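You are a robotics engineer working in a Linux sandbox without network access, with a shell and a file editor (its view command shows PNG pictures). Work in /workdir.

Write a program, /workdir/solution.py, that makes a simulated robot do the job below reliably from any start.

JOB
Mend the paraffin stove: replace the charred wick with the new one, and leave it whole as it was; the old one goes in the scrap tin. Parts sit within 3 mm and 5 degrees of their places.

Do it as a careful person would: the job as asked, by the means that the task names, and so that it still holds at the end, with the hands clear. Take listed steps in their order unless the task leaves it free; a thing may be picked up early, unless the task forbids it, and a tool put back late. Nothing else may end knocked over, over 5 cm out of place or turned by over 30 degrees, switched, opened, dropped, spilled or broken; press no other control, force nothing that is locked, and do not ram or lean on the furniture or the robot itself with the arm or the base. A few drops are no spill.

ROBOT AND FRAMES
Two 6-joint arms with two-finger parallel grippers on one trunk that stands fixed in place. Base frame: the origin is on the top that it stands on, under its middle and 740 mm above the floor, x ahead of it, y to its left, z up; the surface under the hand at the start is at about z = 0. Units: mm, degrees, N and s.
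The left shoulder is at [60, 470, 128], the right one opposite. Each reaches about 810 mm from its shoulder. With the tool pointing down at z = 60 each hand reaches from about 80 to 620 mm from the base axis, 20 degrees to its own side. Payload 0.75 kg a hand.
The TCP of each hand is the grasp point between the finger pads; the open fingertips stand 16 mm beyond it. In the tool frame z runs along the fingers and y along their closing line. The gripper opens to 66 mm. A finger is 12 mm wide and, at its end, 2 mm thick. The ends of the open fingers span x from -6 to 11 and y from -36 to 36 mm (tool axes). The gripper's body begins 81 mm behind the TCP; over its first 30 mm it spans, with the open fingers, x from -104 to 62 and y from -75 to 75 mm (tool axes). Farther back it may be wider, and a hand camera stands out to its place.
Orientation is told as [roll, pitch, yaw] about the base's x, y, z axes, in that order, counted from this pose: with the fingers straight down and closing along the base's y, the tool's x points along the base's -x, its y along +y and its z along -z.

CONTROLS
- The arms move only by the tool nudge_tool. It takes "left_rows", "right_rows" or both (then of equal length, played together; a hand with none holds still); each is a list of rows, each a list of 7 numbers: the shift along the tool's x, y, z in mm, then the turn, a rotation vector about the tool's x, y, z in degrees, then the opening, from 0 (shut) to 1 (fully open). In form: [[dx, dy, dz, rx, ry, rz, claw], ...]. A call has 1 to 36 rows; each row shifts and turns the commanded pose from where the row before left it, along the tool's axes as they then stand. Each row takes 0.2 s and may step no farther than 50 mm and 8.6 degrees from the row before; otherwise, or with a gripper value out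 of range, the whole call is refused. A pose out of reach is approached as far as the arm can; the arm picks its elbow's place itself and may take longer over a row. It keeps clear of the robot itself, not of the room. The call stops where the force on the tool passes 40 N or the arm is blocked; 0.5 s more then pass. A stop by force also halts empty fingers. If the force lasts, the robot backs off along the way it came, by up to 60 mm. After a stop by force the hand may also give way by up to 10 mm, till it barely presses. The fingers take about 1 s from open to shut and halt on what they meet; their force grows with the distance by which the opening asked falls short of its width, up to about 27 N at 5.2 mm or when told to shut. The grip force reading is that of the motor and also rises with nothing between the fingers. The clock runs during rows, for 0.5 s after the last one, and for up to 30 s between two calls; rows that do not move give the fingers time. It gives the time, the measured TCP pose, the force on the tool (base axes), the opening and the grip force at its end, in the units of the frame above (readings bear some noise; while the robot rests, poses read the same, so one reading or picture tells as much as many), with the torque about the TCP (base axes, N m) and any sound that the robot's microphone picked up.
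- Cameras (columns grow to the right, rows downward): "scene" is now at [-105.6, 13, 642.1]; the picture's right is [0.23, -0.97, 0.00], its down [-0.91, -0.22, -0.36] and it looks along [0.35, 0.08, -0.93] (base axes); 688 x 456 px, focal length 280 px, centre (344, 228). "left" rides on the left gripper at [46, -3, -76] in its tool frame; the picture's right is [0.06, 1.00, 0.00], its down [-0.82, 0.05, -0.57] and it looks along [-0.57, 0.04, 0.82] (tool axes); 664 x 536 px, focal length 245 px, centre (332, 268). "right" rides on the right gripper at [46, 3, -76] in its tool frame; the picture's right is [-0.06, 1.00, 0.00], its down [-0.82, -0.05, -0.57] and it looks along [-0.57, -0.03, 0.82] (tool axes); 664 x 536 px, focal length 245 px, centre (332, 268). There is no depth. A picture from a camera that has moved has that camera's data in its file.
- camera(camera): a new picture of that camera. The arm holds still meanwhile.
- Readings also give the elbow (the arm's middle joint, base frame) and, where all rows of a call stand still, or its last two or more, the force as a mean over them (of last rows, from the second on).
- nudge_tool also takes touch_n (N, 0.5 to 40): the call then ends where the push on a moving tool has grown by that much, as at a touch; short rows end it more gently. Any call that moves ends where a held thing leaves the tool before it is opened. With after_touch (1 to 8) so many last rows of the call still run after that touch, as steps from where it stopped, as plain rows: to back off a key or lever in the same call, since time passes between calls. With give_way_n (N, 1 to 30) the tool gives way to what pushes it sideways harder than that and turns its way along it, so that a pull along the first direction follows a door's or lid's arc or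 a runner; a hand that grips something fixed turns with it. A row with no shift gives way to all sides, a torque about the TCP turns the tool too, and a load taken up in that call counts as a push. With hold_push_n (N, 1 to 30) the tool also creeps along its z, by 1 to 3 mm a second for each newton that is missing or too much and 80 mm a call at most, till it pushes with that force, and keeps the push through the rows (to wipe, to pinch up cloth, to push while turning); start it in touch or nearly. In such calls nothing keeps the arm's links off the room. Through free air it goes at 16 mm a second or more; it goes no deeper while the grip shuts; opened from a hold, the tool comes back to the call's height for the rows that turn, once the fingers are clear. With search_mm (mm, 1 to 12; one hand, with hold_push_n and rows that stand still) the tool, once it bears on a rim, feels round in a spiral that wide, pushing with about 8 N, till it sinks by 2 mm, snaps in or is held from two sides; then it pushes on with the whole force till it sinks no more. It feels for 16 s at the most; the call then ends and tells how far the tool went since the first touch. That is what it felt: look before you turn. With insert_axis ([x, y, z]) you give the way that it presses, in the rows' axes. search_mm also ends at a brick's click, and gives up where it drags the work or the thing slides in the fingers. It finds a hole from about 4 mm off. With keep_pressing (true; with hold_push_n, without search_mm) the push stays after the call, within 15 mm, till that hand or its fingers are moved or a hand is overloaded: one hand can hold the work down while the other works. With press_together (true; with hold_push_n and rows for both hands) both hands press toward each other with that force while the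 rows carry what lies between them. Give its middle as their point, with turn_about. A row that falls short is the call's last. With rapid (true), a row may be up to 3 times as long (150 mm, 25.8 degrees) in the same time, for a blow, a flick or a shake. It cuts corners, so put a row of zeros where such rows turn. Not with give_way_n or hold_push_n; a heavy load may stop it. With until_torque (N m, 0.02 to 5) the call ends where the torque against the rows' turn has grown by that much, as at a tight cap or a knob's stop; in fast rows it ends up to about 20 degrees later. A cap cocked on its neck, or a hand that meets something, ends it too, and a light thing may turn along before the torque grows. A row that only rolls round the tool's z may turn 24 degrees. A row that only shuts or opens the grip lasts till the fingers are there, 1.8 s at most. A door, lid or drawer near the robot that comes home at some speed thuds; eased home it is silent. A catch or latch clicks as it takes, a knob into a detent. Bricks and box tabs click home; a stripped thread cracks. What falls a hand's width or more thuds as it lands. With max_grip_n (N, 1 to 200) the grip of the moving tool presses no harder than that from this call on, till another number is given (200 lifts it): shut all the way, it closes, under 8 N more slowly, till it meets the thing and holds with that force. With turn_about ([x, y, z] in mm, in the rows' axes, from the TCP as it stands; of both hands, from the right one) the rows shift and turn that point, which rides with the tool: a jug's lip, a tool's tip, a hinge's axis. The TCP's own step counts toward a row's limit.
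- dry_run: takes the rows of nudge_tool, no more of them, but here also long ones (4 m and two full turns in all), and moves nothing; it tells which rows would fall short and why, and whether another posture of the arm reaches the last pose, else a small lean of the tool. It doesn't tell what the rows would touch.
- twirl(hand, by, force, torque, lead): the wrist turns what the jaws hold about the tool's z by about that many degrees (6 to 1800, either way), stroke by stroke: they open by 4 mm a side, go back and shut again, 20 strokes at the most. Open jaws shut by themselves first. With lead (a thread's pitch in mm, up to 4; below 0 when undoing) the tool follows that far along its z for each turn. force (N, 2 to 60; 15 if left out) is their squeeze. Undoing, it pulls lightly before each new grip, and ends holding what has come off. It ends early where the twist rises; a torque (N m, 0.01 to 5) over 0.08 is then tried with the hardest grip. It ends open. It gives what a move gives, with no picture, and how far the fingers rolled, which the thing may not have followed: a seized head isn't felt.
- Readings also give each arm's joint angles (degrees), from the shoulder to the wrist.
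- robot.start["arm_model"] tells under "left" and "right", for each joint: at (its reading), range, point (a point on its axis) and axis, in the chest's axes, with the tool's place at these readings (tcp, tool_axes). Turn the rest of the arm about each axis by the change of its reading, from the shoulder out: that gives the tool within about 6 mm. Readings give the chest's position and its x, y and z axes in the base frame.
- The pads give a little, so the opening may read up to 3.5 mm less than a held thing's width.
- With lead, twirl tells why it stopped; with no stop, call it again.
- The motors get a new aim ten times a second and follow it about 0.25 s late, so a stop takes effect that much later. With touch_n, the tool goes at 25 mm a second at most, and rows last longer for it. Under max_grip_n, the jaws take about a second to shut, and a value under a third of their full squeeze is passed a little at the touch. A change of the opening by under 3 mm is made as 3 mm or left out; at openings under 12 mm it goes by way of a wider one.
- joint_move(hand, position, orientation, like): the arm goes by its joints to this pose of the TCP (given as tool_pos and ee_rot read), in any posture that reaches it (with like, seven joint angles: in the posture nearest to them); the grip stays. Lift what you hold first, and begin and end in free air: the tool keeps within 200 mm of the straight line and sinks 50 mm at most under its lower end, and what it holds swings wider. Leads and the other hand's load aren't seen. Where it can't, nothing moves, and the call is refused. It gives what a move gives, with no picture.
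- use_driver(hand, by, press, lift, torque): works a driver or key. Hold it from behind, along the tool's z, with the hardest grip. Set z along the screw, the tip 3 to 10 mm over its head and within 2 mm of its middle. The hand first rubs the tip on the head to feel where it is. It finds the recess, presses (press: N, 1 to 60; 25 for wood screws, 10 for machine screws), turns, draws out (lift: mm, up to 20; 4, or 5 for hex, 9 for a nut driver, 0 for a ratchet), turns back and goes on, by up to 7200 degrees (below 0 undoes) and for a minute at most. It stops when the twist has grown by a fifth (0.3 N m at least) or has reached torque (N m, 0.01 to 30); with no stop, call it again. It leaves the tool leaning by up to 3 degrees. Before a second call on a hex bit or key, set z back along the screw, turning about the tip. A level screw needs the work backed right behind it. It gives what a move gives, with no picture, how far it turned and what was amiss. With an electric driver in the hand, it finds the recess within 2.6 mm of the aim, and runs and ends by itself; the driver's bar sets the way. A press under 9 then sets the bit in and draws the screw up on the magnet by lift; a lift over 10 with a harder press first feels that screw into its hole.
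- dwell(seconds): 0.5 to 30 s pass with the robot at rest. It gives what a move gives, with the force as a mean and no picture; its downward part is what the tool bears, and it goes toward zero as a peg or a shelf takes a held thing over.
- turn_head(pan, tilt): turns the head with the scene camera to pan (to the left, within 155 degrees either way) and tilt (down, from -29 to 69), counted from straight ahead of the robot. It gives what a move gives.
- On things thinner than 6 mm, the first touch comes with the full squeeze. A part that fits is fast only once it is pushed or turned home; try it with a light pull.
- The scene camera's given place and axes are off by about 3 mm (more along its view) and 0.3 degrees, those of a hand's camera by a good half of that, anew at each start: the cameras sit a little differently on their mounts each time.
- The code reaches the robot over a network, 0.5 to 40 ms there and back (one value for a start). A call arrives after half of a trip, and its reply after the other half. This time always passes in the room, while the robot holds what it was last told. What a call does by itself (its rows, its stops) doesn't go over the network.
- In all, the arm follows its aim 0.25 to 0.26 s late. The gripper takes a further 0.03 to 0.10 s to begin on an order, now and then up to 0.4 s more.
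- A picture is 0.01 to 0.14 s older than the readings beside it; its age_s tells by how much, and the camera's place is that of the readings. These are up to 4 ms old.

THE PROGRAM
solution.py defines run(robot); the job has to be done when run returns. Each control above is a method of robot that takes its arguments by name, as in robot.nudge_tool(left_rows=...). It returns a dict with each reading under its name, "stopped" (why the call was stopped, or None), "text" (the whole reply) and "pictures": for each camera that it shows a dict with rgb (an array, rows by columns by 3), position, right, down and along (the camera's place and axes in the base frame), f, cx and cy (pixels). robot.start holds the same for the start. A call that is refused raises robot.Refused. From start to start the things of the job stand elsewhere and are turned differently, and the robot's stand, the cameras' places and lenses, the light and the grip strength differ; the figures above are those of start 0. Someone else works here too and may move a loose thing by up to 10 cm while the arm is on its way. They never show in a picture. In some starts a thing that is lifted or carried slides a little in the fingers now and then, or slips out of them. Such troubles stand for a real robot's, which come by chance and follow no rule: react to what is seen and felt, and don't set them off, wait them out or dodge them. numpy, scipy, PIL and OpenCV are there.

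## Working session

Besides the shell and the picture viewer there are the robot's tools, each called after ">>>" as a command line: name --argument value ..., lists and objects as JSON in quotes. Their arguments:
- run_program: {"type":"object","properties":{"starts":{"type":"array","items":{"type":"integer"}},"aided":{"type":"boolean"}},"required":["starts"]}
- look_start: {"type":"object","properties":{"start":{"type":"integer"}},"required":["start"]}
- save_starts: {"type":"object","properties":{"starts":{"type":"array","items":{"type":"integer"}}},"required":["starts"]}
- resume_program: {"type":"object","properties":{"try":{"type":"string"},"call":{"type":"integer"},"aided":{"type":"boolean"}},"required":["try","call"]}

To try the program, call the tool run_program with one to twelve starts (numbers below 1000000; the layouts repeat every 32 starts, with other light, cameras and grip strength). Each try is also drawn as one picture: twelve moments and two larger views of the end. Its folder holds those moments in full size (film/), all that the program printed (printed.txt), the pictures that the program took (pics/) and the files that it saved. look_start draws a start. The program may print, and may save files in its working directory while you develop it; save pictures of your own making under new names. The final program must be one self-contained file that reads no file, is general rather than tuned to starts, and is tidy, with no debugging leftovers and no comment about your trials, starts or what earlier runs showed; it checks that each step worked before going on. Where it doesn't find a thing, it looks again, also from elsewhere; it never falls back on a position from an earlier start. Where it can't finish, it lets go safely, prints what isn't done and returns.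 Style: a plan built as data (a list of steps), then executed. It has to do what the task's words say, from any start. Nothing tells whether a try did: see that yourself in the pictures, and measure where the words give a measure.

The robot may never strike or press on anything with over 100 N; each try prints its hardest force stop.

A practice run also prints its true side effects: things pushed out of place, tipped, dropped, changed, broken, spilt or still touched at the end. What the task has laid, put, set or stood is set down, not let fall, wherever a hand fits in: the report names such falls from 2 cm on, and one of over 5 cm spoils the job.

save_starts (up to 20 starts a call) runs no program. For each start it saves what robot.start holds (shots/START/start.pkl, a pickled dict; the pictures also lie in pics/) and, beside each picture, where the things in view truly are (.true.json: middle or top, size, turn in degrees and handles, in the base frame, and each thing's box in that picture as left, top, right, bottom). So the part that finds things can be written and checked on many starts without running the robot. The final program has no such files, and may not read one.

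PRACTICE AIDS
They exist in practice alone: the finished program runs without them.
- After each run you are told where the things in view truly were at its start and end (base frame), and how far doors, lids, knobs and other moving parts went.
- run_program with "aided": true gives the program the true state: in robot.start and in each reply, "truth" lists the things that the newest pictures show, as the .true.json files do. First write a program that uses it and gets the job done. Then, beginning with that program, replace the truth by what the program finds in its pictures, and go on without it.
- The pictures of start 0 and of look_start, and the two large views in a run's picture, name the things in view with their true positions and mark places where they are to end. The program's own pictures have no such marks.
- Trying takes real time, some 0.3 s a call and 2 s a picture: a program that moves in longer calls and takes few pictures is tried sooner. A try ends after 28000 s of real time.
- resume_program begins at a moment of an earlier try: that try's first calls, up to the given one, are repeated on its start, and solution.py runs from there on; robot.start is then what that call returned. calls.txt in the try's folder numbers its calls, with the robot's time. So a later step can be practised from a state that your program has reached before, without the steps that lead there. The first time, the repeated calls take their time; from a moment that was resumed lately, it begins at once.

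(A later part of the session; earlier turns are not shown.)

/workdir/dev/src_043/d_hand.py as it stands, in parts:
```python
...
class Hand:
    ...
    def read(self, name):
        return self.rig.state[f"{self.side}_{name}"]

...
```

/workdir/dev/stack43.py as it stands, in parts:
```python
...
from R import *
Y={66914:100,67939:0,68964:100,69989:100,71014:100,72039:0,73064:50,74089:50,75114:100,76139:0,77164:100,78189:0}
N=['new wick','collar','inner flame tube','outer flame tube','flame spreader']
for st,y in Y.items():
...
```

```bash
cd /workdir; cat src/c_parts.py src/d_hand.py
```

```text
# ---------------------------------------------------------------- the parts

TANK = Shape([(0, 0, -1), (98, 0, -1), (100, 3, -1), (100, 38.4, 0), (99.1, 41.7, 0), (96.6, 45, 0), (59.9, 60, 1),
              (55.9, 72, 1), (55.9, 84, 1), (51.7, 84, 1), (49.85, 80.9, 1), (49.85, 72, 1), (17.9, 72, 1),
              (17.9, 113.5, 0), (16.7, 116, 1), (0, 116, -1)], fittings=[(118, 0), (118, 82)])
WICK = Shape([(18.5, 0, -1), (22.45, 0, 1), (22.45, 50.4, 0), (21.4, 52, 1), (19.6, 52, 0), (18.5, 50.5, 1),
              (18.5, 0, -1)])
CHARRED = Shape(np.insert(np.c_[WICK.corners, WICK.kinds], 2, (22.45, 38, 1), axis=0))
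COLLAR = Shape([(23, 0, -1), (29.6, 0, 1), (29.6, 29.9, 1), (26.1, 30, 1), (26.1, 53.4, 1), (24.15, 56.2, 0),
                (20.2, 56.5, 1), (20.2, 53, -1), (23, 53, -1), (23, 0, -1)])
INNER = Shape([(13.3, 0, -1), (16.4, 0, 0), (17.9, 1.5, 0), (17.9, 80, 1), (14.7, 80.1, 1), (13.3, 77.8, 1),
               (13.3, 0, -1)])
OUTER = Shape([(26.4, 0, -1), (29.7, 0, 1), (29.7, 86, 1), (26.4, 86, 1), (26.4, 0, -1)])
SPREADER = Shape([(0, 0, -1), (11.3, 0, 1), (12.7, 2.5, 0), (12.7, 8.9, -1), (28.3, 8.9, 1), (28.3, 12, 1),
                  (6.8, 15.2, 1), (6.8, 30.4, 0), (5.5, 33, 1), (0, 33, -1)])
DRUM = Shape([(45, 0, -1), (49.2, 0, 1), (49.2, 172, 1), (45.8, 172, 1), (25.85, 172, 1), (25.85, 170, -1),
              (45, 170, -1), (45, 0, -1)])
FINS = [plate([(30, 12), (62, 12), (85, 26), (85, 34), (30, 34)], 4, yaw) for yaw in (45, 135, 225, 315)]
SUPPORT = Shape([(50.2, 0, -1), (54.9, 0, 1), (54.9, 12, 1), (50.2, 12, -1), (50.2, 0, -1)],
                [line for lines, _ in FINS for line in lines], [block for _, block in FINS])


def tin_shape(length=60.0, width=50.0, height=30.0, wall=3.0, floor=4.0, rounding=8.0):
    lines = []
    walls = [half_spaces(np.array([[x, y, z] for x in (-length, length) for y in (-width, width) for z in (0, floor)]))]
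    for yaw, out, half in ((0, length, width), (90, width, length), (180, length, width), (270, width, length)):
        R = turn("z", yaw)
        for x, z, facing in ((out, height, UP), (out - wall, height, UP), (out - wall, floor, -R[:, 0])):
            lines.append((R @ [x, rounding - half, z], R @ [x, half - rounding, z], facing))
        corners = [[x, y, z] for x in (out - wall, out) for y in (-half, half) for z in (0, height)]
        walls.append(half_spaces(corners @ R.T))
    return Shape(lines=lines, blocks=walls)


TIN = tin_shape()
EASEL = plate([(-96.5, 0), (96.5, 0), (52, 265)], 210, 0)
LEAFLET = Shape(lines=EASEL[0], blocks=[EASEL[1]])


FULL_GAP = 66.0
PAD = np.array([3.5, 0.0, 10.0])  # where the fingers bear, in the tool's frame


@dataclass(frozen=True)
class Fit:
    """How a part sits on the stove, and how it is held."""
    shape: Shape
    seat: float  # the height of its foot on the stove
    mouth: float  # the height at which its foot meets the part that guides it
    pads: float  # the height of the finger pads above its foot
    width: float  # between the fingers
    across: float = 0.0  # from its axis to the middle of the grip
    force: float = 200.0
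    lean: float = 30.0  # of the fingers, from straight down
    finned: bool = False  # held along one of four fins
    pinched: bool = False  # held by its lid, so that it blinds the hand's camera
    holes: tuple = None  # heights between which its side has holes that its other end lacks
    drags: str = None  # the part inside it that may come off with it
    lies: float = 0.0  # its tilt on the table
    released: float = 0.0  # the tilt at which it is set down, from which it drops onto its foot

    @property
    def opening(self):
        return min(self.width + 19, FULL_GAP)

    def grips(self):
        """Tool poses in the part's frame, each with its cost; any of them may be turned about the part."""
        leans = self.lean + np.arange(-15, 66 if self.lies else 46, 5)
        for lean in sorted(leans, key=lambda lean: abs(lean - self.lean - 1)):
            ahead = (self.shape.height - self.pads) * math.tan(math.radians(lean)) if self.pinched else 0
            for across in sorted({self.across, -self.across}):
                for roll in (0, 180) if self.lies else (0,):
                    R = tool_axes(0, lean) @ turn("z", roll)
                    grip = pose([ahead, across, self.pads] - R @ PAD, R)
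                    yield abs(lean - self.lean) / 5, upright((0, 0, 0), 45 if self.finned else 0) @ grip


PARTS = {
    "new wick": Fit(WICK, seat=72, mouth=116, pads=38, width=44, force=15),
    "charred wick": Fit(CHARRED, seat=72, mouth=116, pads=38, width=44, force=15),
    "collar": Fit(COLLAR, seat=72, mouth=124, pads=42, width=51, drags="charred wick"),
    "inner flame tube": Fit(INNER, seat=116, mouth=127, pads=62, width=34.5, holes=(61, 74)),
    "outer flame tube": Fit(OUTER, seat=102, mouth=128.5, pads=68, width=58, holes=(67, 80)),
    "flame spreader": Fit(SPREADER, seat=187, mouth=196, pads=24.5, width=12.5),
    "drum": Fit(DRUM, seat=72, mouth=84, pads=162, width=24, across=36, lean=35, pinched=True, holes=(16, 32)),
    "pan support": Fit(SUPPORT, seat=232, mouth=244, pads=29, width=54.5, across=57.5, finned=True),
}

# How the parts that can be stood up again are held once they have fallen over.
TOPPLED = {name: replace(fit, lies=90, lean=fit.lean if fit.pinched else 50)
           for name, fit in PARTS.items() if not fit.finned}
TOPPLED["flame spreader"] = replace(PARTS["flame spreader"], lies=137, released=45, lean=90, pads=10.5, width=55)


@dataclass(eq=False)
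class Thing:
    name: str
    shape: Shape
    pose: np.ndarray = None
    base: "Thing" = None  # what it sits on or in, if not the table
    lost: bool = True  # then its pose, if any, is the last one known
    seatings: int = 0  # how often in a row it has been set on the stove and seen there

    @property
    def place(self):
        return self.pose[:3, 3]

    @property
    def toppled(self):
        return self.name in TOPPLED and tilt(self.pose) > 60

    @property
    def fit(self):
        return (TOPPLED if self.toppled else PARTS)[self.name]


class Rig:
    """The robot and its newest readings."""

    def __init__(self, robot):
        self.robot, self.state = robot, robot.start
        self.knocks = 0  # how often an arm has run into something

    def call(self, name, **arguments):
        try:
            self.state = getattr(self.robot, name)(**arguments)
        except self.robot.Refused as refusal:
            raise Trouble(f"{name} was refused: {refusal}") from refusal
        return self.state

    def picture(self, camera):
        return self.robot.camera(camera=camera)["pictures"][camera]


# ---------------------------------------------------------------- one hand

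SLACK = np.array([0.16, 0.23, 0.25, 0.1, 0.15, 0.1])  # by how much a joint's command must lead it
STRAIN = np.array([0, 0.0019, 0, 0, 0, 0])  # the shoulder's added slack and sag, per mm of the arm's overhang
PATIENCE = 12.0  # how far the arm may fall behind its aim before it counts as held up
BEARING = 9.0  # an upward force that the joints' friction doesn't feign
DRIFT = spread(0.5, 1.5)  # the part of the readings' error that changes with posture


class Hand:
    """An arm and its camera. Poses are true ones, in the base frame, unless they are called readings.

    The readings' error is estimated by a Kalman filter over six joint offsets, a shift of the whole arm
    and a twist that drifts with posture. The joints' friction acts as slack, which each move takes up.
    """

    def __init__(self, rig, side, picture):
        self.rig, self.side = rig, side
        self.claw, self.held, self.hold = 1.0, None, None
        self.aim, self.play = self.joints(), np.zeros(6)
        self.error, self.last_look = np.zeros(15), self.aim
        self.doubt = np.diag(np.r_[1.0, 0.6, 0.8, 1.5, 2.0, 2.0, 3.0, 3.0, 3.0, np.sqrt(DRIFT.diagonal())] ** 2)
        self.mount = inverse(self.reading()) @ camera_pose(picture)

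    # -- where it is

    def read(self, name):
        return self.rig.state[f"{self.side}_{name}"]

    def reading(self):
        turned = Rotation.from_euler("xyz", self.read("ee_rot"), degrees=True).as_matrix()
        return pose(self.read("tool_pos"), turned @ FINGERS_DOWN)

    def joints(self):
        return joints_for(self.side, self.reading())

    def error_map(self, q):
        return np.c_[joint_twists(self.side, q), np.eye(6)[:, 3:], np.eye(6)]

    def pose_at(self, q):
        return nudged(forward(self.side, q), self.error_map(q) @ self.error)

    def pose(self):
        return self.pose_at(self.joints())

    def joints_to(self, goal):
        q = joints_for(self.side, goal)
        for _ in range(2):
            q = joints_for(self.side, nudged(goal, -self.error_map(q) @ self.error))
        return q

    def load(self):
        """The pose of the thing in the fingers."""
        return self.pose() @ self.hold

    def grips(self, part):
        return abs(self.read("finger_gap") - part.fit.width) < 5

    def burden(self):
        return self.held and (self.held.shape, self.hold)

    def bulk(self):
        balls = [*arm_balls(self.side, self.joints(), self.read("finger_gap"))]
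        if self.held:
            balls.append(moved_balls(self.load(), self.held.shape.bulk() + [0, 0, 0, 10]))
        return np.vstack(balls)

    # -- seeing

    def calibrate(self, picture):
        """Finds where the camera sits on the hand, from the edges of the fingers."""
        lines = []
        for side in (-1, 1):
            corners = (FINGER_EDGES + [0, self.read("finger_gap") / 2, 0]) * [1, side, 1]
            lines += [(a, b, self.mount[:3, 3] - a) for a, b in zip(corners, corners[1:])]
        found = View(picture).match([(Shape(lines=lines), inverse(self.mount))], spread(0.15, (1.3, 1.3, 2.3)))
        if found.score > 0.6:
            self.mount = self.mount @ inverse(found.motion)
        return found.score > 0.6

    def look(self):
        view = View(self.rig.picture(self.side))
        view.mask_fingers(self.mount, self.read("finger_gap"))
        self.let_drift(np.abs(self.joints() - self.last_look).max())
        self.last_look = self.joints()
        return view

    def let_drift(self, degrees):
        keep = np.r_[np.ones(9), np.full(6, math.exp(-0.03 - degrees / 40))]
        self.error *= keep
        self.doubt *= np.outer(keep, keep)
        self.doubt[9:, 9:] += DRIFT * (1 - keep[-1] ** 2)

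    def in_camera(self, things):
        back = inverse(self.pose() @ self.mount)
        return [(t.shape, inverse(self.mount) @ self.hold if t is self.held else back @ t.pose) for t in things]

    def find(self, view, things, others, looseness, pivot=(0, 0, 0), least=0.33):
        """Matches things that stand together; corrects them, within their looseness, and the hand."""
        tool = self.pose()
        camera = tool @ self.mount
        by_hand = -into_camera(camera, tool[:3, 3]) @ self.error_map(self.joints())
        by_thing = into_camera(camera, carry(things[0].pose, pivot))
        prior = by_hand @ self.doubt @ by_hand.T + by_thing @ looseness @ by_thing.T
        found = view.match(self.in_camera(things), prior, self.in_camera(t for t in others if t not in things))
        if found.merit < least:
            return False
        gain = self.doubt @ by_hand.T @ np.linalg.inv(prior)
        self.error += gain @ untwist(found.motion)
        self.doubt -= gain @ (prior - found.covariance) @ gain.T
        if looseness.any():
            motion = self.pose() @ self.mount @ found.motion @ inverse(camera)
            for thing in things:
                thing.pose = motion @ thing.pose
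        return True

    def showing(self, view, thing, T, others, looseness):
        """How well a thing shows near this pose, and its pose in the camera's frame."""
        camera = self.pose() @ self.mount
        by_thing = into_camera(camera, T[:3, 3])
        found = view.match([(thing.shape, inverse(camera) @ T)], by_thing @ looseness @ by_thing.T,
                           self.in_camera(t for t in others if t is not thing))
        return found.score - 0.003 * found.surprise, found.motion @ inverse(camera) @ T

    def sees(self, view, thing, others):
        return self.showing(view, thing, thing.pose, others, spread(1, 1.2))[0] > 0.58

    def other_lie(self, view, part, others):
        """The pose of a toppled part if its outline, or the holes at one end, show that it lies another way."""
        middle, best, most = carry(part.pose, part.shape.height / 2 * UP), None, 0.0
        for a in range(0, 360, 20):
            turned = upright(middle, a) @ pose(-middle) @ part.pose
            score, seen = self.showing(view, part, turned, others, spread((2, 2, 10), (6, 6, 3)))
            likeness = score + 0.08 * (a == 0)
            if part.fit.holes:
                likeness += min(8 * view.speckle(part.shape, seen, part.fit.holes), 0.4) - max(score - 0.7, 0)
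            if score > 0.6 and likeness > most:
                best, most = self.pose() @ self.mount @ seen if a else None, likeness
        return best

    def find_load(self, view, others):
        """Matches the thing in the fingers, where it may have slid or swung, and corrects how it is held."""
        by_thing, others = into_camera(self.mount, PAD), self.in_camera(t for t in others if t is not self.held)

        def match(swing, looseness):
            T = inverse(self.mount) @ pose(PAD, turn("y", swing)) @ pose(-PAD) @ self.hold
            found = view.match([(self.held.shape, T)], by_thing @ looseness @ by_thing.T, others)
            return found.merit - 0.003 * abs(swing), self.mount @ found.motion @ T

        merit, hold = match(0, spread(1.5, 1.5))
        if merit < 0.55:
            merit, hold = max((match(swing, spread(6, 6)) for swing in range(-45, 46, 15)), key=lambda pair: pair[0])
        if merit >= 0.4:
            self.hold = hold
        return merit >= 0.4

    def learn_load(self, seen):
        """Takes in where another camera has seen the thing in the fingers."""
        tool, true = self.pose(), seen @ inverse(self.hold)
        self.error[9:] += np.r_[rotvec(true[:3, :3] @ tool[:3, :3].T), true[:3, 3] - tool[:3, 3]]

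    # -- moving

    def strain(self):
        T, elbow, wrist = linkage(self.side, self.aim)
        return STRAIN * np.linalg.norm((0.4 * elbow + 0.45 * wrist + 0.15 * T[:3, 3] - shoulder(self.side))[:2])

    def command(self):
        """The pose that has to be asked for, to get to the aim; `play` is the slack's share that is taken up."""
        return forward(self.side, self.aim + self.play * (SLACK + self.strain()) - self.strain())

    def anchor(self):
        """In free air: takes the place that the arm has come to as its aim."""
        q = self.joints()
        self.aim, self.play = q, np.clip(self.play + (self.aim - q) / (SLACK + self.strain()), -1, 1)

    def run(self, path, pace=25.0, rest=0, take_up=1.0, **options):
        """Moves the aim through these joint angles, at up to `pace` mm a row."""
        rows = []
        for q in path:
            here = self.command()
            self.play = take_up * np.where(np.abs(q - self.aim) > 0.03, np.sign(q - self.aim), self.play)
            self.aim = np.array(q, float)
            step = untwist(inverse(here) @ self.command())
            count = max(1, math.ceil(max(np.linalg.norm(step[3:]) / pace, math.degrees(np.linalg.norm(step[:3])) / 6)))
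            for i in range(count):
                shift = Rotation.from_rotvec(-step[:3] * i / count).apply(step[3:] / count)
                rows.append([*shift.tolist(), *np.degrees(step[:3] / count).tolist(), self.claw])
        rows += [[0.0] * 6 + [self.claw]] * rest
        for i in range(0, len(rows), 36):
            stopped = self.rig.call("nudge_tool", **{f"{self.side}_rows": rows[i:i + 36]}, **options)["stopped"]
            if stopped:
                self.anchor()
                self.rig.knocks += "left the tool" not in stopped
                raise Trouble(f"the {self.side} hand was stopped: {stopped}")

    def relax(self):
        """Stops pressing on whatever it touches."""
        self.run([self.joints()], pace=8.0, take_up=0.0)
        if apart(self.pose(), self.pose_at(self.aim), 0) > PATIENCE:
            self.anchor()

    def follow(self, tools, pace=25.0):
        """Through free air, along these poses."""
        self.anchor()
        self.run([self.joints_to(T) for T in tools], pace)

    def glide(self, goal, pace=15.0):
        self.follow(steps(self.pose(), goal, 20.0), pace)

    def big_joint_step(self, q, point, shift):
        """The change of the three big joints that shifts a point of the tool's frame."""
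        twists = joint_twists(self.side, q)[:, :3].T
        rates = twists[:, 3:] + np.cross(twists[:, :3], forward(self.side, q)[:3, :3] @ point)
        return np.r_[np.linalg.solve(rates.T, shift), 0, 0, 0]

    def above(self, goal, point, height):
        """The pose from which the big joints alone lower a point of the tool's frame to its goal."""
        q = self.joints_to(goal)
        T = self.pose_at(q + self.big_joint_step(q, point, height * UP))
        return nudged(T, np.r_[0, 0, 0, carry(goal, point) + height * UP - carry(T, point)])

    def trim(self, point, goal, tolerance=0.45, tries=6):
        """Brings a point of the tool's frame to a goal by the big joints, as the wrist moves in jerks."""
        for attempt in range(tries):
            self.anchor()
            miss = goal - carry(self.pose(), point)
            if np.linalg.norm(miss * [1, 1, 0.25]) < tolerance * (1 + 0.15 * attempt):
                break
            self.run([self.aim + self.big_joint_step(self.aim, point, miss)], pace=8.0)

    def settle(self, goal, point, tolerance=0.45):
        """Comes to a pose in free air: first in its turn, then exactly with one point."""
        for _ in range(3):
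            if np.abs(self.joints_to(goal) - self.joints())[3:].max() < 0.7:
                break
            self.glide(goal)
        self.trim(point, carry(goal, point), tolerance)

    def advance(self, point, goal, step, patience, shift):
        """Takes a point of the tool's frame up or down to a goal, steering at each step; False if held up."""
        way, behind = math.copysign(1, goal[2] - carry(self.pose(), point)[2]), 0.0
        while True:
            miss = goal - carry(self.pose(), point)
            if way * miss[2] < 0.8:
                return True
            if behind > patience or (way < 0 and behind > 4 and self.read("contact_force")[2] > BEARING):
                return False
            onward = min(step, max(way * miss[2], 1.5), patience + 1 - behind)
            shift(np.r_[0.7 * np.clip(miss[:2], -2, 2) * (np.linalg.norm(miss[:2]) > 0.7), way * onward])
            gained = max(way * (miss - goal + carry(self.pose(), point))[2], 0)
            behind = max(behind + onward - gained, 0) * (0.5 if gained > 0.6 * onward else 1)

    def creep(self, point, goal, step):
        """A short, exact descent by the big joints alone."""
        def shift(by):
            self.run([self.aim + self.big_joint_step(self.aim, point, by)], pace=8.0)

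        self.anchor()
        return carry(self.pose(), point)[2] < goal[2] or self.advance(point, goal, step, PATIENCE, shift)

    def slide(self, point, height, step=10.0, patience=PATIENCE):
        """Straight up or down without turning, as a guided part has to go."""
        def shift(by):
            aimed = self.pose_at(self.aim)
            self.run([self.joints_to(T) for T in steps(aimed, pose(by) @ aimed, 4.0)], pace=5.0)

        return self.advance(point, np.r_[carry(self.pose(), point)[:2], height], step, patience, shift)

    def shake(self):
        """A small, dying shake about the aim, which frees a part that binds."""
        middle, swing = self.aim, np.array([0.25, -0.45, 0.35, 0.3, 0.3, 0.2])
        self.run([middle + size * swing for size in (1, -1, 0.7, -0.7, 0.4, -0.4, 0)], pace=4.0)

    def set_gap(self, gap, **options):
        self.claw = float(np.clip(gap / FULL_GAP, 0, 1))
        self.run([], rest=3, **options)
```

```bash
cd /workdir/dev; python3 - <<'E'
s=open('stack.py').read()
a=s.index('Y={'); b=s.index('N=[')
s=s[:a]+"Y={66914:100,67939:0,68964:100,69989:100,71014:100,72039:0,73064:50,74089:50,75114:100,76139:0,77164:100,78189:0}\n"+s[b:]
open('stack43.py','w').write(s.replace('041_','043_'))
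E
timeout 550 python3 stack43.py
```

```text
66914 631 tank 0.88 collar [0.1 0.8] 0.84 | inner  [-0. -0.] 0.00 | outer  [0.3 1. ] 0.78 | flame  [ 0.9 -0.4] 0.86
66914 654 tank 0.81 collar [-1.   0.2] 0.87 | inner  [-0. -0.] 0.00 | outer  [-0.2  0.4] 0.75 | flame  [0.6 0.5] 0.75
67939 626 tank 0.87 collar [-0. -0.] 0.00 | inner  [-0. -0.] 0.00 | outer  [-0.3  0.1] 0.75 | flame  [ 0.6 -0.1] 0.86
67939 647 tank 0.82 collar [-0.1 -0.4] 0.77 | inner  [ 0.3 -0.5] 0.00 | outer  [-0.5 -0.1] 0.84 | flame  [0.3 0.3] 0.80
68964 584 tank 0.85 collar [-0.  0.] 0.00 | inner  [-0. -0.] 0.00 | outer  [-1.1 -1.8] 0.69 | flame  [-1.1 -1.5] 0.73
68964 606 tank 0.76 collar [ 0.2 -0.1] 0.80 | inner  [0. 0.] 0.00 | outer  [0.6 0.3] 0.73 | flame  [1.  1.9] 0.68
69989 621 tank 0.85 collar [-0. -0.] 0.00 | inner  [0. 0.] 0.00 | outer  [ 0.1 -1.3] 0.79 | flame  [1.5 0.3] 0.86
69989 646 tank 0.78 collar [-0.1 -1.7] 0.85 | inner  [ 0. -0.] 0.00 | outer  [-0.7 -1.3] 0.72 | flame  [1.3 1. ] 0.73
71014 582 tank 0.89 collar [0.6 1.4] 0.00 | inner  [-0. -0.] 0.00 | outer  [0.5 1.3] 0.87 | flame  [ 0.4 -0.9] 0.87
71014 605 tank 0.82 collar [0.2 1.1] 0.85 | inner  [-0. -0.] 0.00 | outer  [0.5 1.6] 0.74 | flame  [0.7 0.8] 0.79
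72039 713 tank 0.81 collar [-0.8 -0.9] 0.63 | inner  [-0.  0.] 0.00 | outer  [-0.7  0.7] 0.71 | flame  [-0.1  0.2] 0.86
72039 739 tank 0.80 collar [-0.7 -0. ] 0.70 | inner  [0. 0.] 0.00 | outer  [-1.3  0.2] 0.87 | flame  [-0.5  1.5] 0.75
73064 586 tank 0.88 collar [0. 0.] 0.00 | inner  [0. 0.] 0.00 | outer  [0.8 0.2] 0.77 | flame  [0.4 0.1] 0.87
73064 610 tank 0.81 collar [0.6 0.6] 0.84 | inner  [-0.  0.] 0.00 | outer  [0.4 0.3] 0.77 | flame  [0.5 1.3] 0.76
74089 697 tank 0.72 collar [-0.6 -0.2] 0.82 | inner  [ 0. -0.] 0.00 | outer  [1.3 0.4] 0.66 | flame  [ 1.  -0.8] 0.79
74089 734 tank 0.75 collar [-0.6  0.6] 0.81 | inner  [-0.  0.] 0.00 | outer  [1.2 0.6] 0.65 | flame  [1.2 0.7] 0.69
75114 576 tank 0.79 collar [ 0.3 -1.6] 0.79 | inner  [-0.  0.] 0.00 | outer  [-0.3 -1.9] 0.78 | flame  [ 0.2 -1.8] 0.80
75114 601 tank 0.76 collar [0.3 0.7] 0.88 | inner  [-0. -0.] 0.00 | outer  [ 0.1 -1.5] 0.71 | flame  [1.  0.6] 0.70
76139 592 tank 0.87 collar [0. 0.] 0.00 | inner  [-0.  0.] 0.00 | outer  [ 1.3 -0.4] 0.70 | flame  [1.7 0.4] 0.87
76139 613 tank 0.80 collar [ 0.7 -1. ] 0.74 | inner  [0. 0.] 0.00 | outer  [ 0.9 -1. ] 0.81 | flame  [1.3 0.9] 0.77
77164 851 tank 0.76 collar [-0.8  0.2] 0.61 | inner  [0. 0.] 0.00 | outer  [-0.4  0.8] 0.70 | flame  [1.1 1.6] 0.81
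77164 875 tank 0.72 collar [0.3 1.6] 0.81 | inner  [0. 0.] 0.00 | outer  [-1.6  0. ] 0.63 | flame  [0.7 1.4] 0.62
78189 585 tank 0.86 collar [-0.4 -0.7] 0.00 | inner  [0. 0.] 0.00 | outer  [-0.7 -1.1] 0.81 | flame  [-0.4 -0.6] 0.86
78189 608 tank 0.82 collar [ 0.5 -0.2] 0.81 | inner  [ 0. -0.] 0.00 | outer  [-0.2 -0.5] 0.89 | flame  [0.5 1.2] 0.81
```

```bash
cd /workdir; for d in runs/02[7-9]_* runs/030_* runs/04[0-3]_*; do n=$(grep -c "comes along" $d/printed.txt); [ $n -gt 0 ] && echo "$d $n"; done; ls -d runs/02[7-9]_* runs/030_* runs/04[0-3]_* | wc -l; echo; grep -nE "open\(|pickle|truth|imwrite|\.save|import |TODO|debug|DEBUG" solution.py; python3 -m pyflakes solution.py 2>&1 | head; awk 'length>120' solution.py | wc -l; sed -n 1,30p solution.py; grep -n "" runs/043_start77164/calls.txt | sed -n '1,3p'; ls runs/043_start77164/pics | grep png | tr '\n' ' '
```

```text
runs/027_start199 2
runs/029_start23581 1
runs/030_start37189 2
runs/040_start48464 1
runs/040_start50514 1
runs/041_start65889 1
runs/043_start72039 2
runs/043_start74089 1
runs/043_start77164 5
79

6:import math
7:from dataclasses import dataclass, replace
8:from itertools import product
10:import cv2
11:import numpy as np
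12:from scipy.spatial import ConvexHull
13:from scipy.spatial.distance import cdist
14:from scipy.spatial.transform import Rotation
python3.13: No module named pyflakes
0
"""Mend the paraffin stove: strip it, swap the wick, and build it up again.

The arms' readings are some millimetres and degrees off, so every grasp and every fit is aimed by
matching the parts' outlines in the hand camera's picture. Units: mm and degrees; poses are 4 x 4.
"""
import math
from dataclasses import dataclass, replace
from itertools import product

import cv2
import numpy as np
from scipy.spatial import ConvexHull
from scipy.spatial.distance import cdist
from scipy.spatial.transform import Rotation


class Trouble(Exception):
    """A step that can't be finished."""


# ---------------------------------------------------------------- poses

UP = np.array([0.0, 0.0, 1.0])


def turn(axis, degrees):
    c, s = math.cos(math.radians(degrees)), math.sin(math.radians(degrees))
    if axis == "x":
        return np.array([[1, 0, 0], [0, c, -s], [0, s, c]])
    if axis == "y":
1:1 2.0 s turn_head
2:2 2.0 s camera
3:3 10.1 s nudge_tool
000_left.png 000_right.png 000_scene.png 002_scene.png 006_left.png 009_left.png 013_right.png 015_right.png 016_scene.png 019_right.png 024_right.png 028_right.png 036_right.png 039_right.png 040_scene.png 057_right.png 058_scene.png 062_left.png 066_left.png 070_left.png 096_left.png 099_left.png 100_scene.png 117_left.png 118_scene.png 122_right.png 125_right.png 129_right.png 139_right.png 142_right.png 143_scene.png 156_right.png 157_scene.png 159_right.png 166_right.png 171_right.png 187_right.png 189_right.png 190_scene.png 206_right.png 207_scene.png 209_right.png 212_right.png 218_right.png 227_right.png 230_right.png 231_scene.png 244_right.png 245_scene.png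 247_right.png 250_right.png 255_right.png 268_right.png 270_right.png 298_right.png 304_scene.png 306_right.png 309_right.png 314_right.png 324_right.png 325_right.png 349_right.png 354_scene.png 356_right.png 360_right.png 365_right.png 381_right.png 383_right.png 407_right.png 412_scene.png 414_right.png 420_right.png 426_right.png 440_right.png 442_right.png 465_right.png 470_scene.png 472_right.png 475_right.png 479_right.png 496_right.png 497_right.png 522_right.png 527_scene.png 529_right.png 532_right.png 536_right.png 548_right.png 549_right.png 551_right.png 552_scene.png 567_right.png 568_scene.png 570_right.png 573_right.png 577_right.png 586_right.png 588_right.png 602_right.png 603_scene.png 606_left.png 609_left.png 613_left.png 623_left.png 625_left.png 633_left.png 643_left.png 649_left.png 656_left.png 657_scene.png 660_right.png 663_right.png 667_right.png 672_right.png 674_right.png 679_right.png 690_right.png 699_right.png 705_right.png 706_scene.png 708_right.png 714_right.png 719_right.png 725_right.png 727_right.png 730_right.png 735_right.png 739_right.png 749_right.png 750_scene.png 752_right.png 755_right.png 759_right.png 770_right.png 772_right.png 776_right.png 783_right.png 791_right.png 796_right.png 806_right.png 807_scene.png 809_right.png 812_right.png 815_right.png 825_right.png 827_right.png 834_right.png 838_right.png 844_right.png 851_right.png 852_scene.png 855_left.png 859_left.png 863_left.png 871_left.png 875_right.png 876_left.png 877_right.png 882_left.png 883_right.png 888_left.png 889_right.png 893_left.png 894_right.png 899_left.png 900_right.png 908_left.png 909_right.png 916_left.png 917_right.png 925_left.png 926_right.png 934_left.png 935_scene.png 938_right.png 942_right.png 945_right.png 954_right.png 956_right.png 963_right.png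 967_right.png 973_right.png 978_right.png 985_right.png 
```

```bash
cd /workdir; python3 - <<'E'
from PIL import Image, ImageDraw
ns=[270,325,383,442,497,549]
m=Image.new('RGB',(664*3,536*2))
for i,n in enumerate(ns):
    im=Image.open(f'runs/043_start77164/pics/{n}_right.png').convert('RGB')
    ImageDraw.Draw(im).text((5,5),str(n),fill=(255,255,0))
    m.paste(im,((i%3)*664,(i//3)*536))
m.save('pics/cling77164.png')
E
```

```text
(no output)
```

View /workdir/pics/cling77164.png

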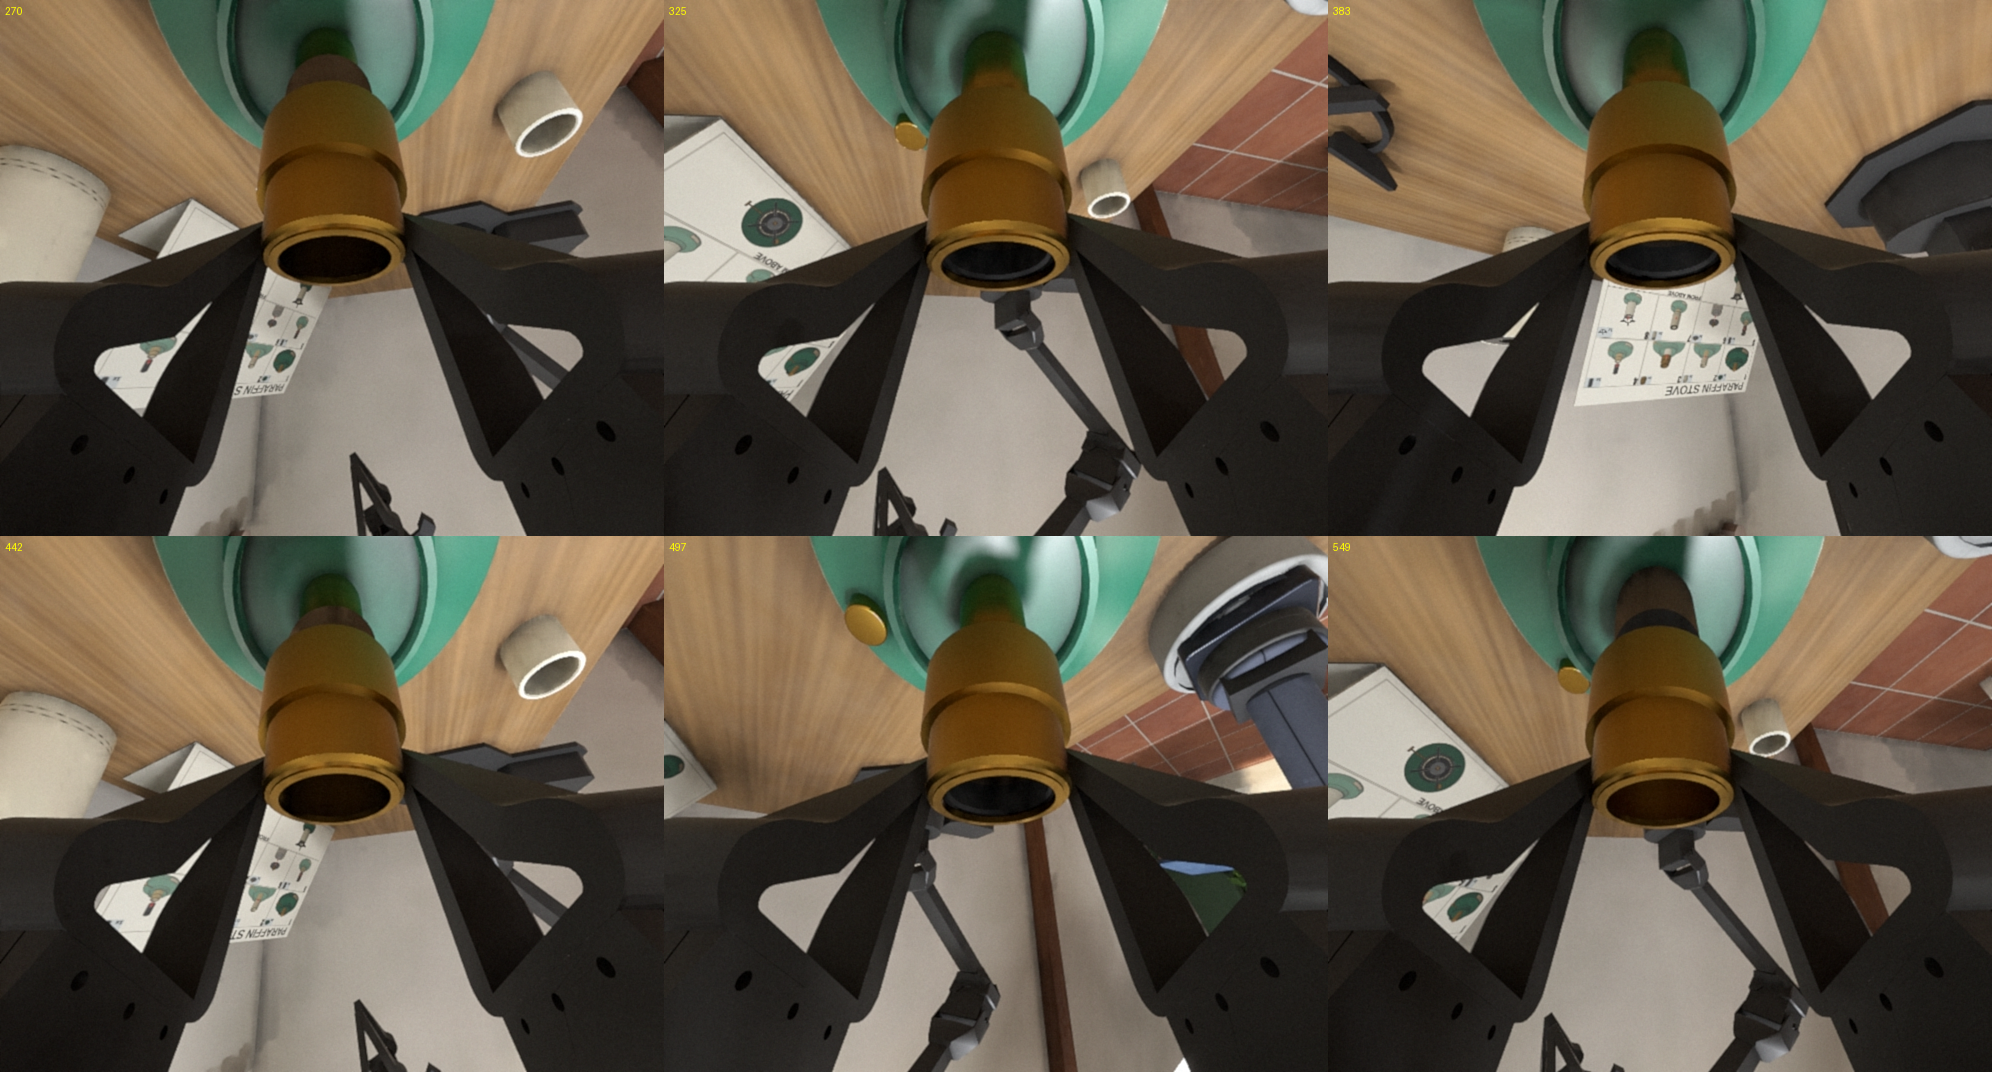

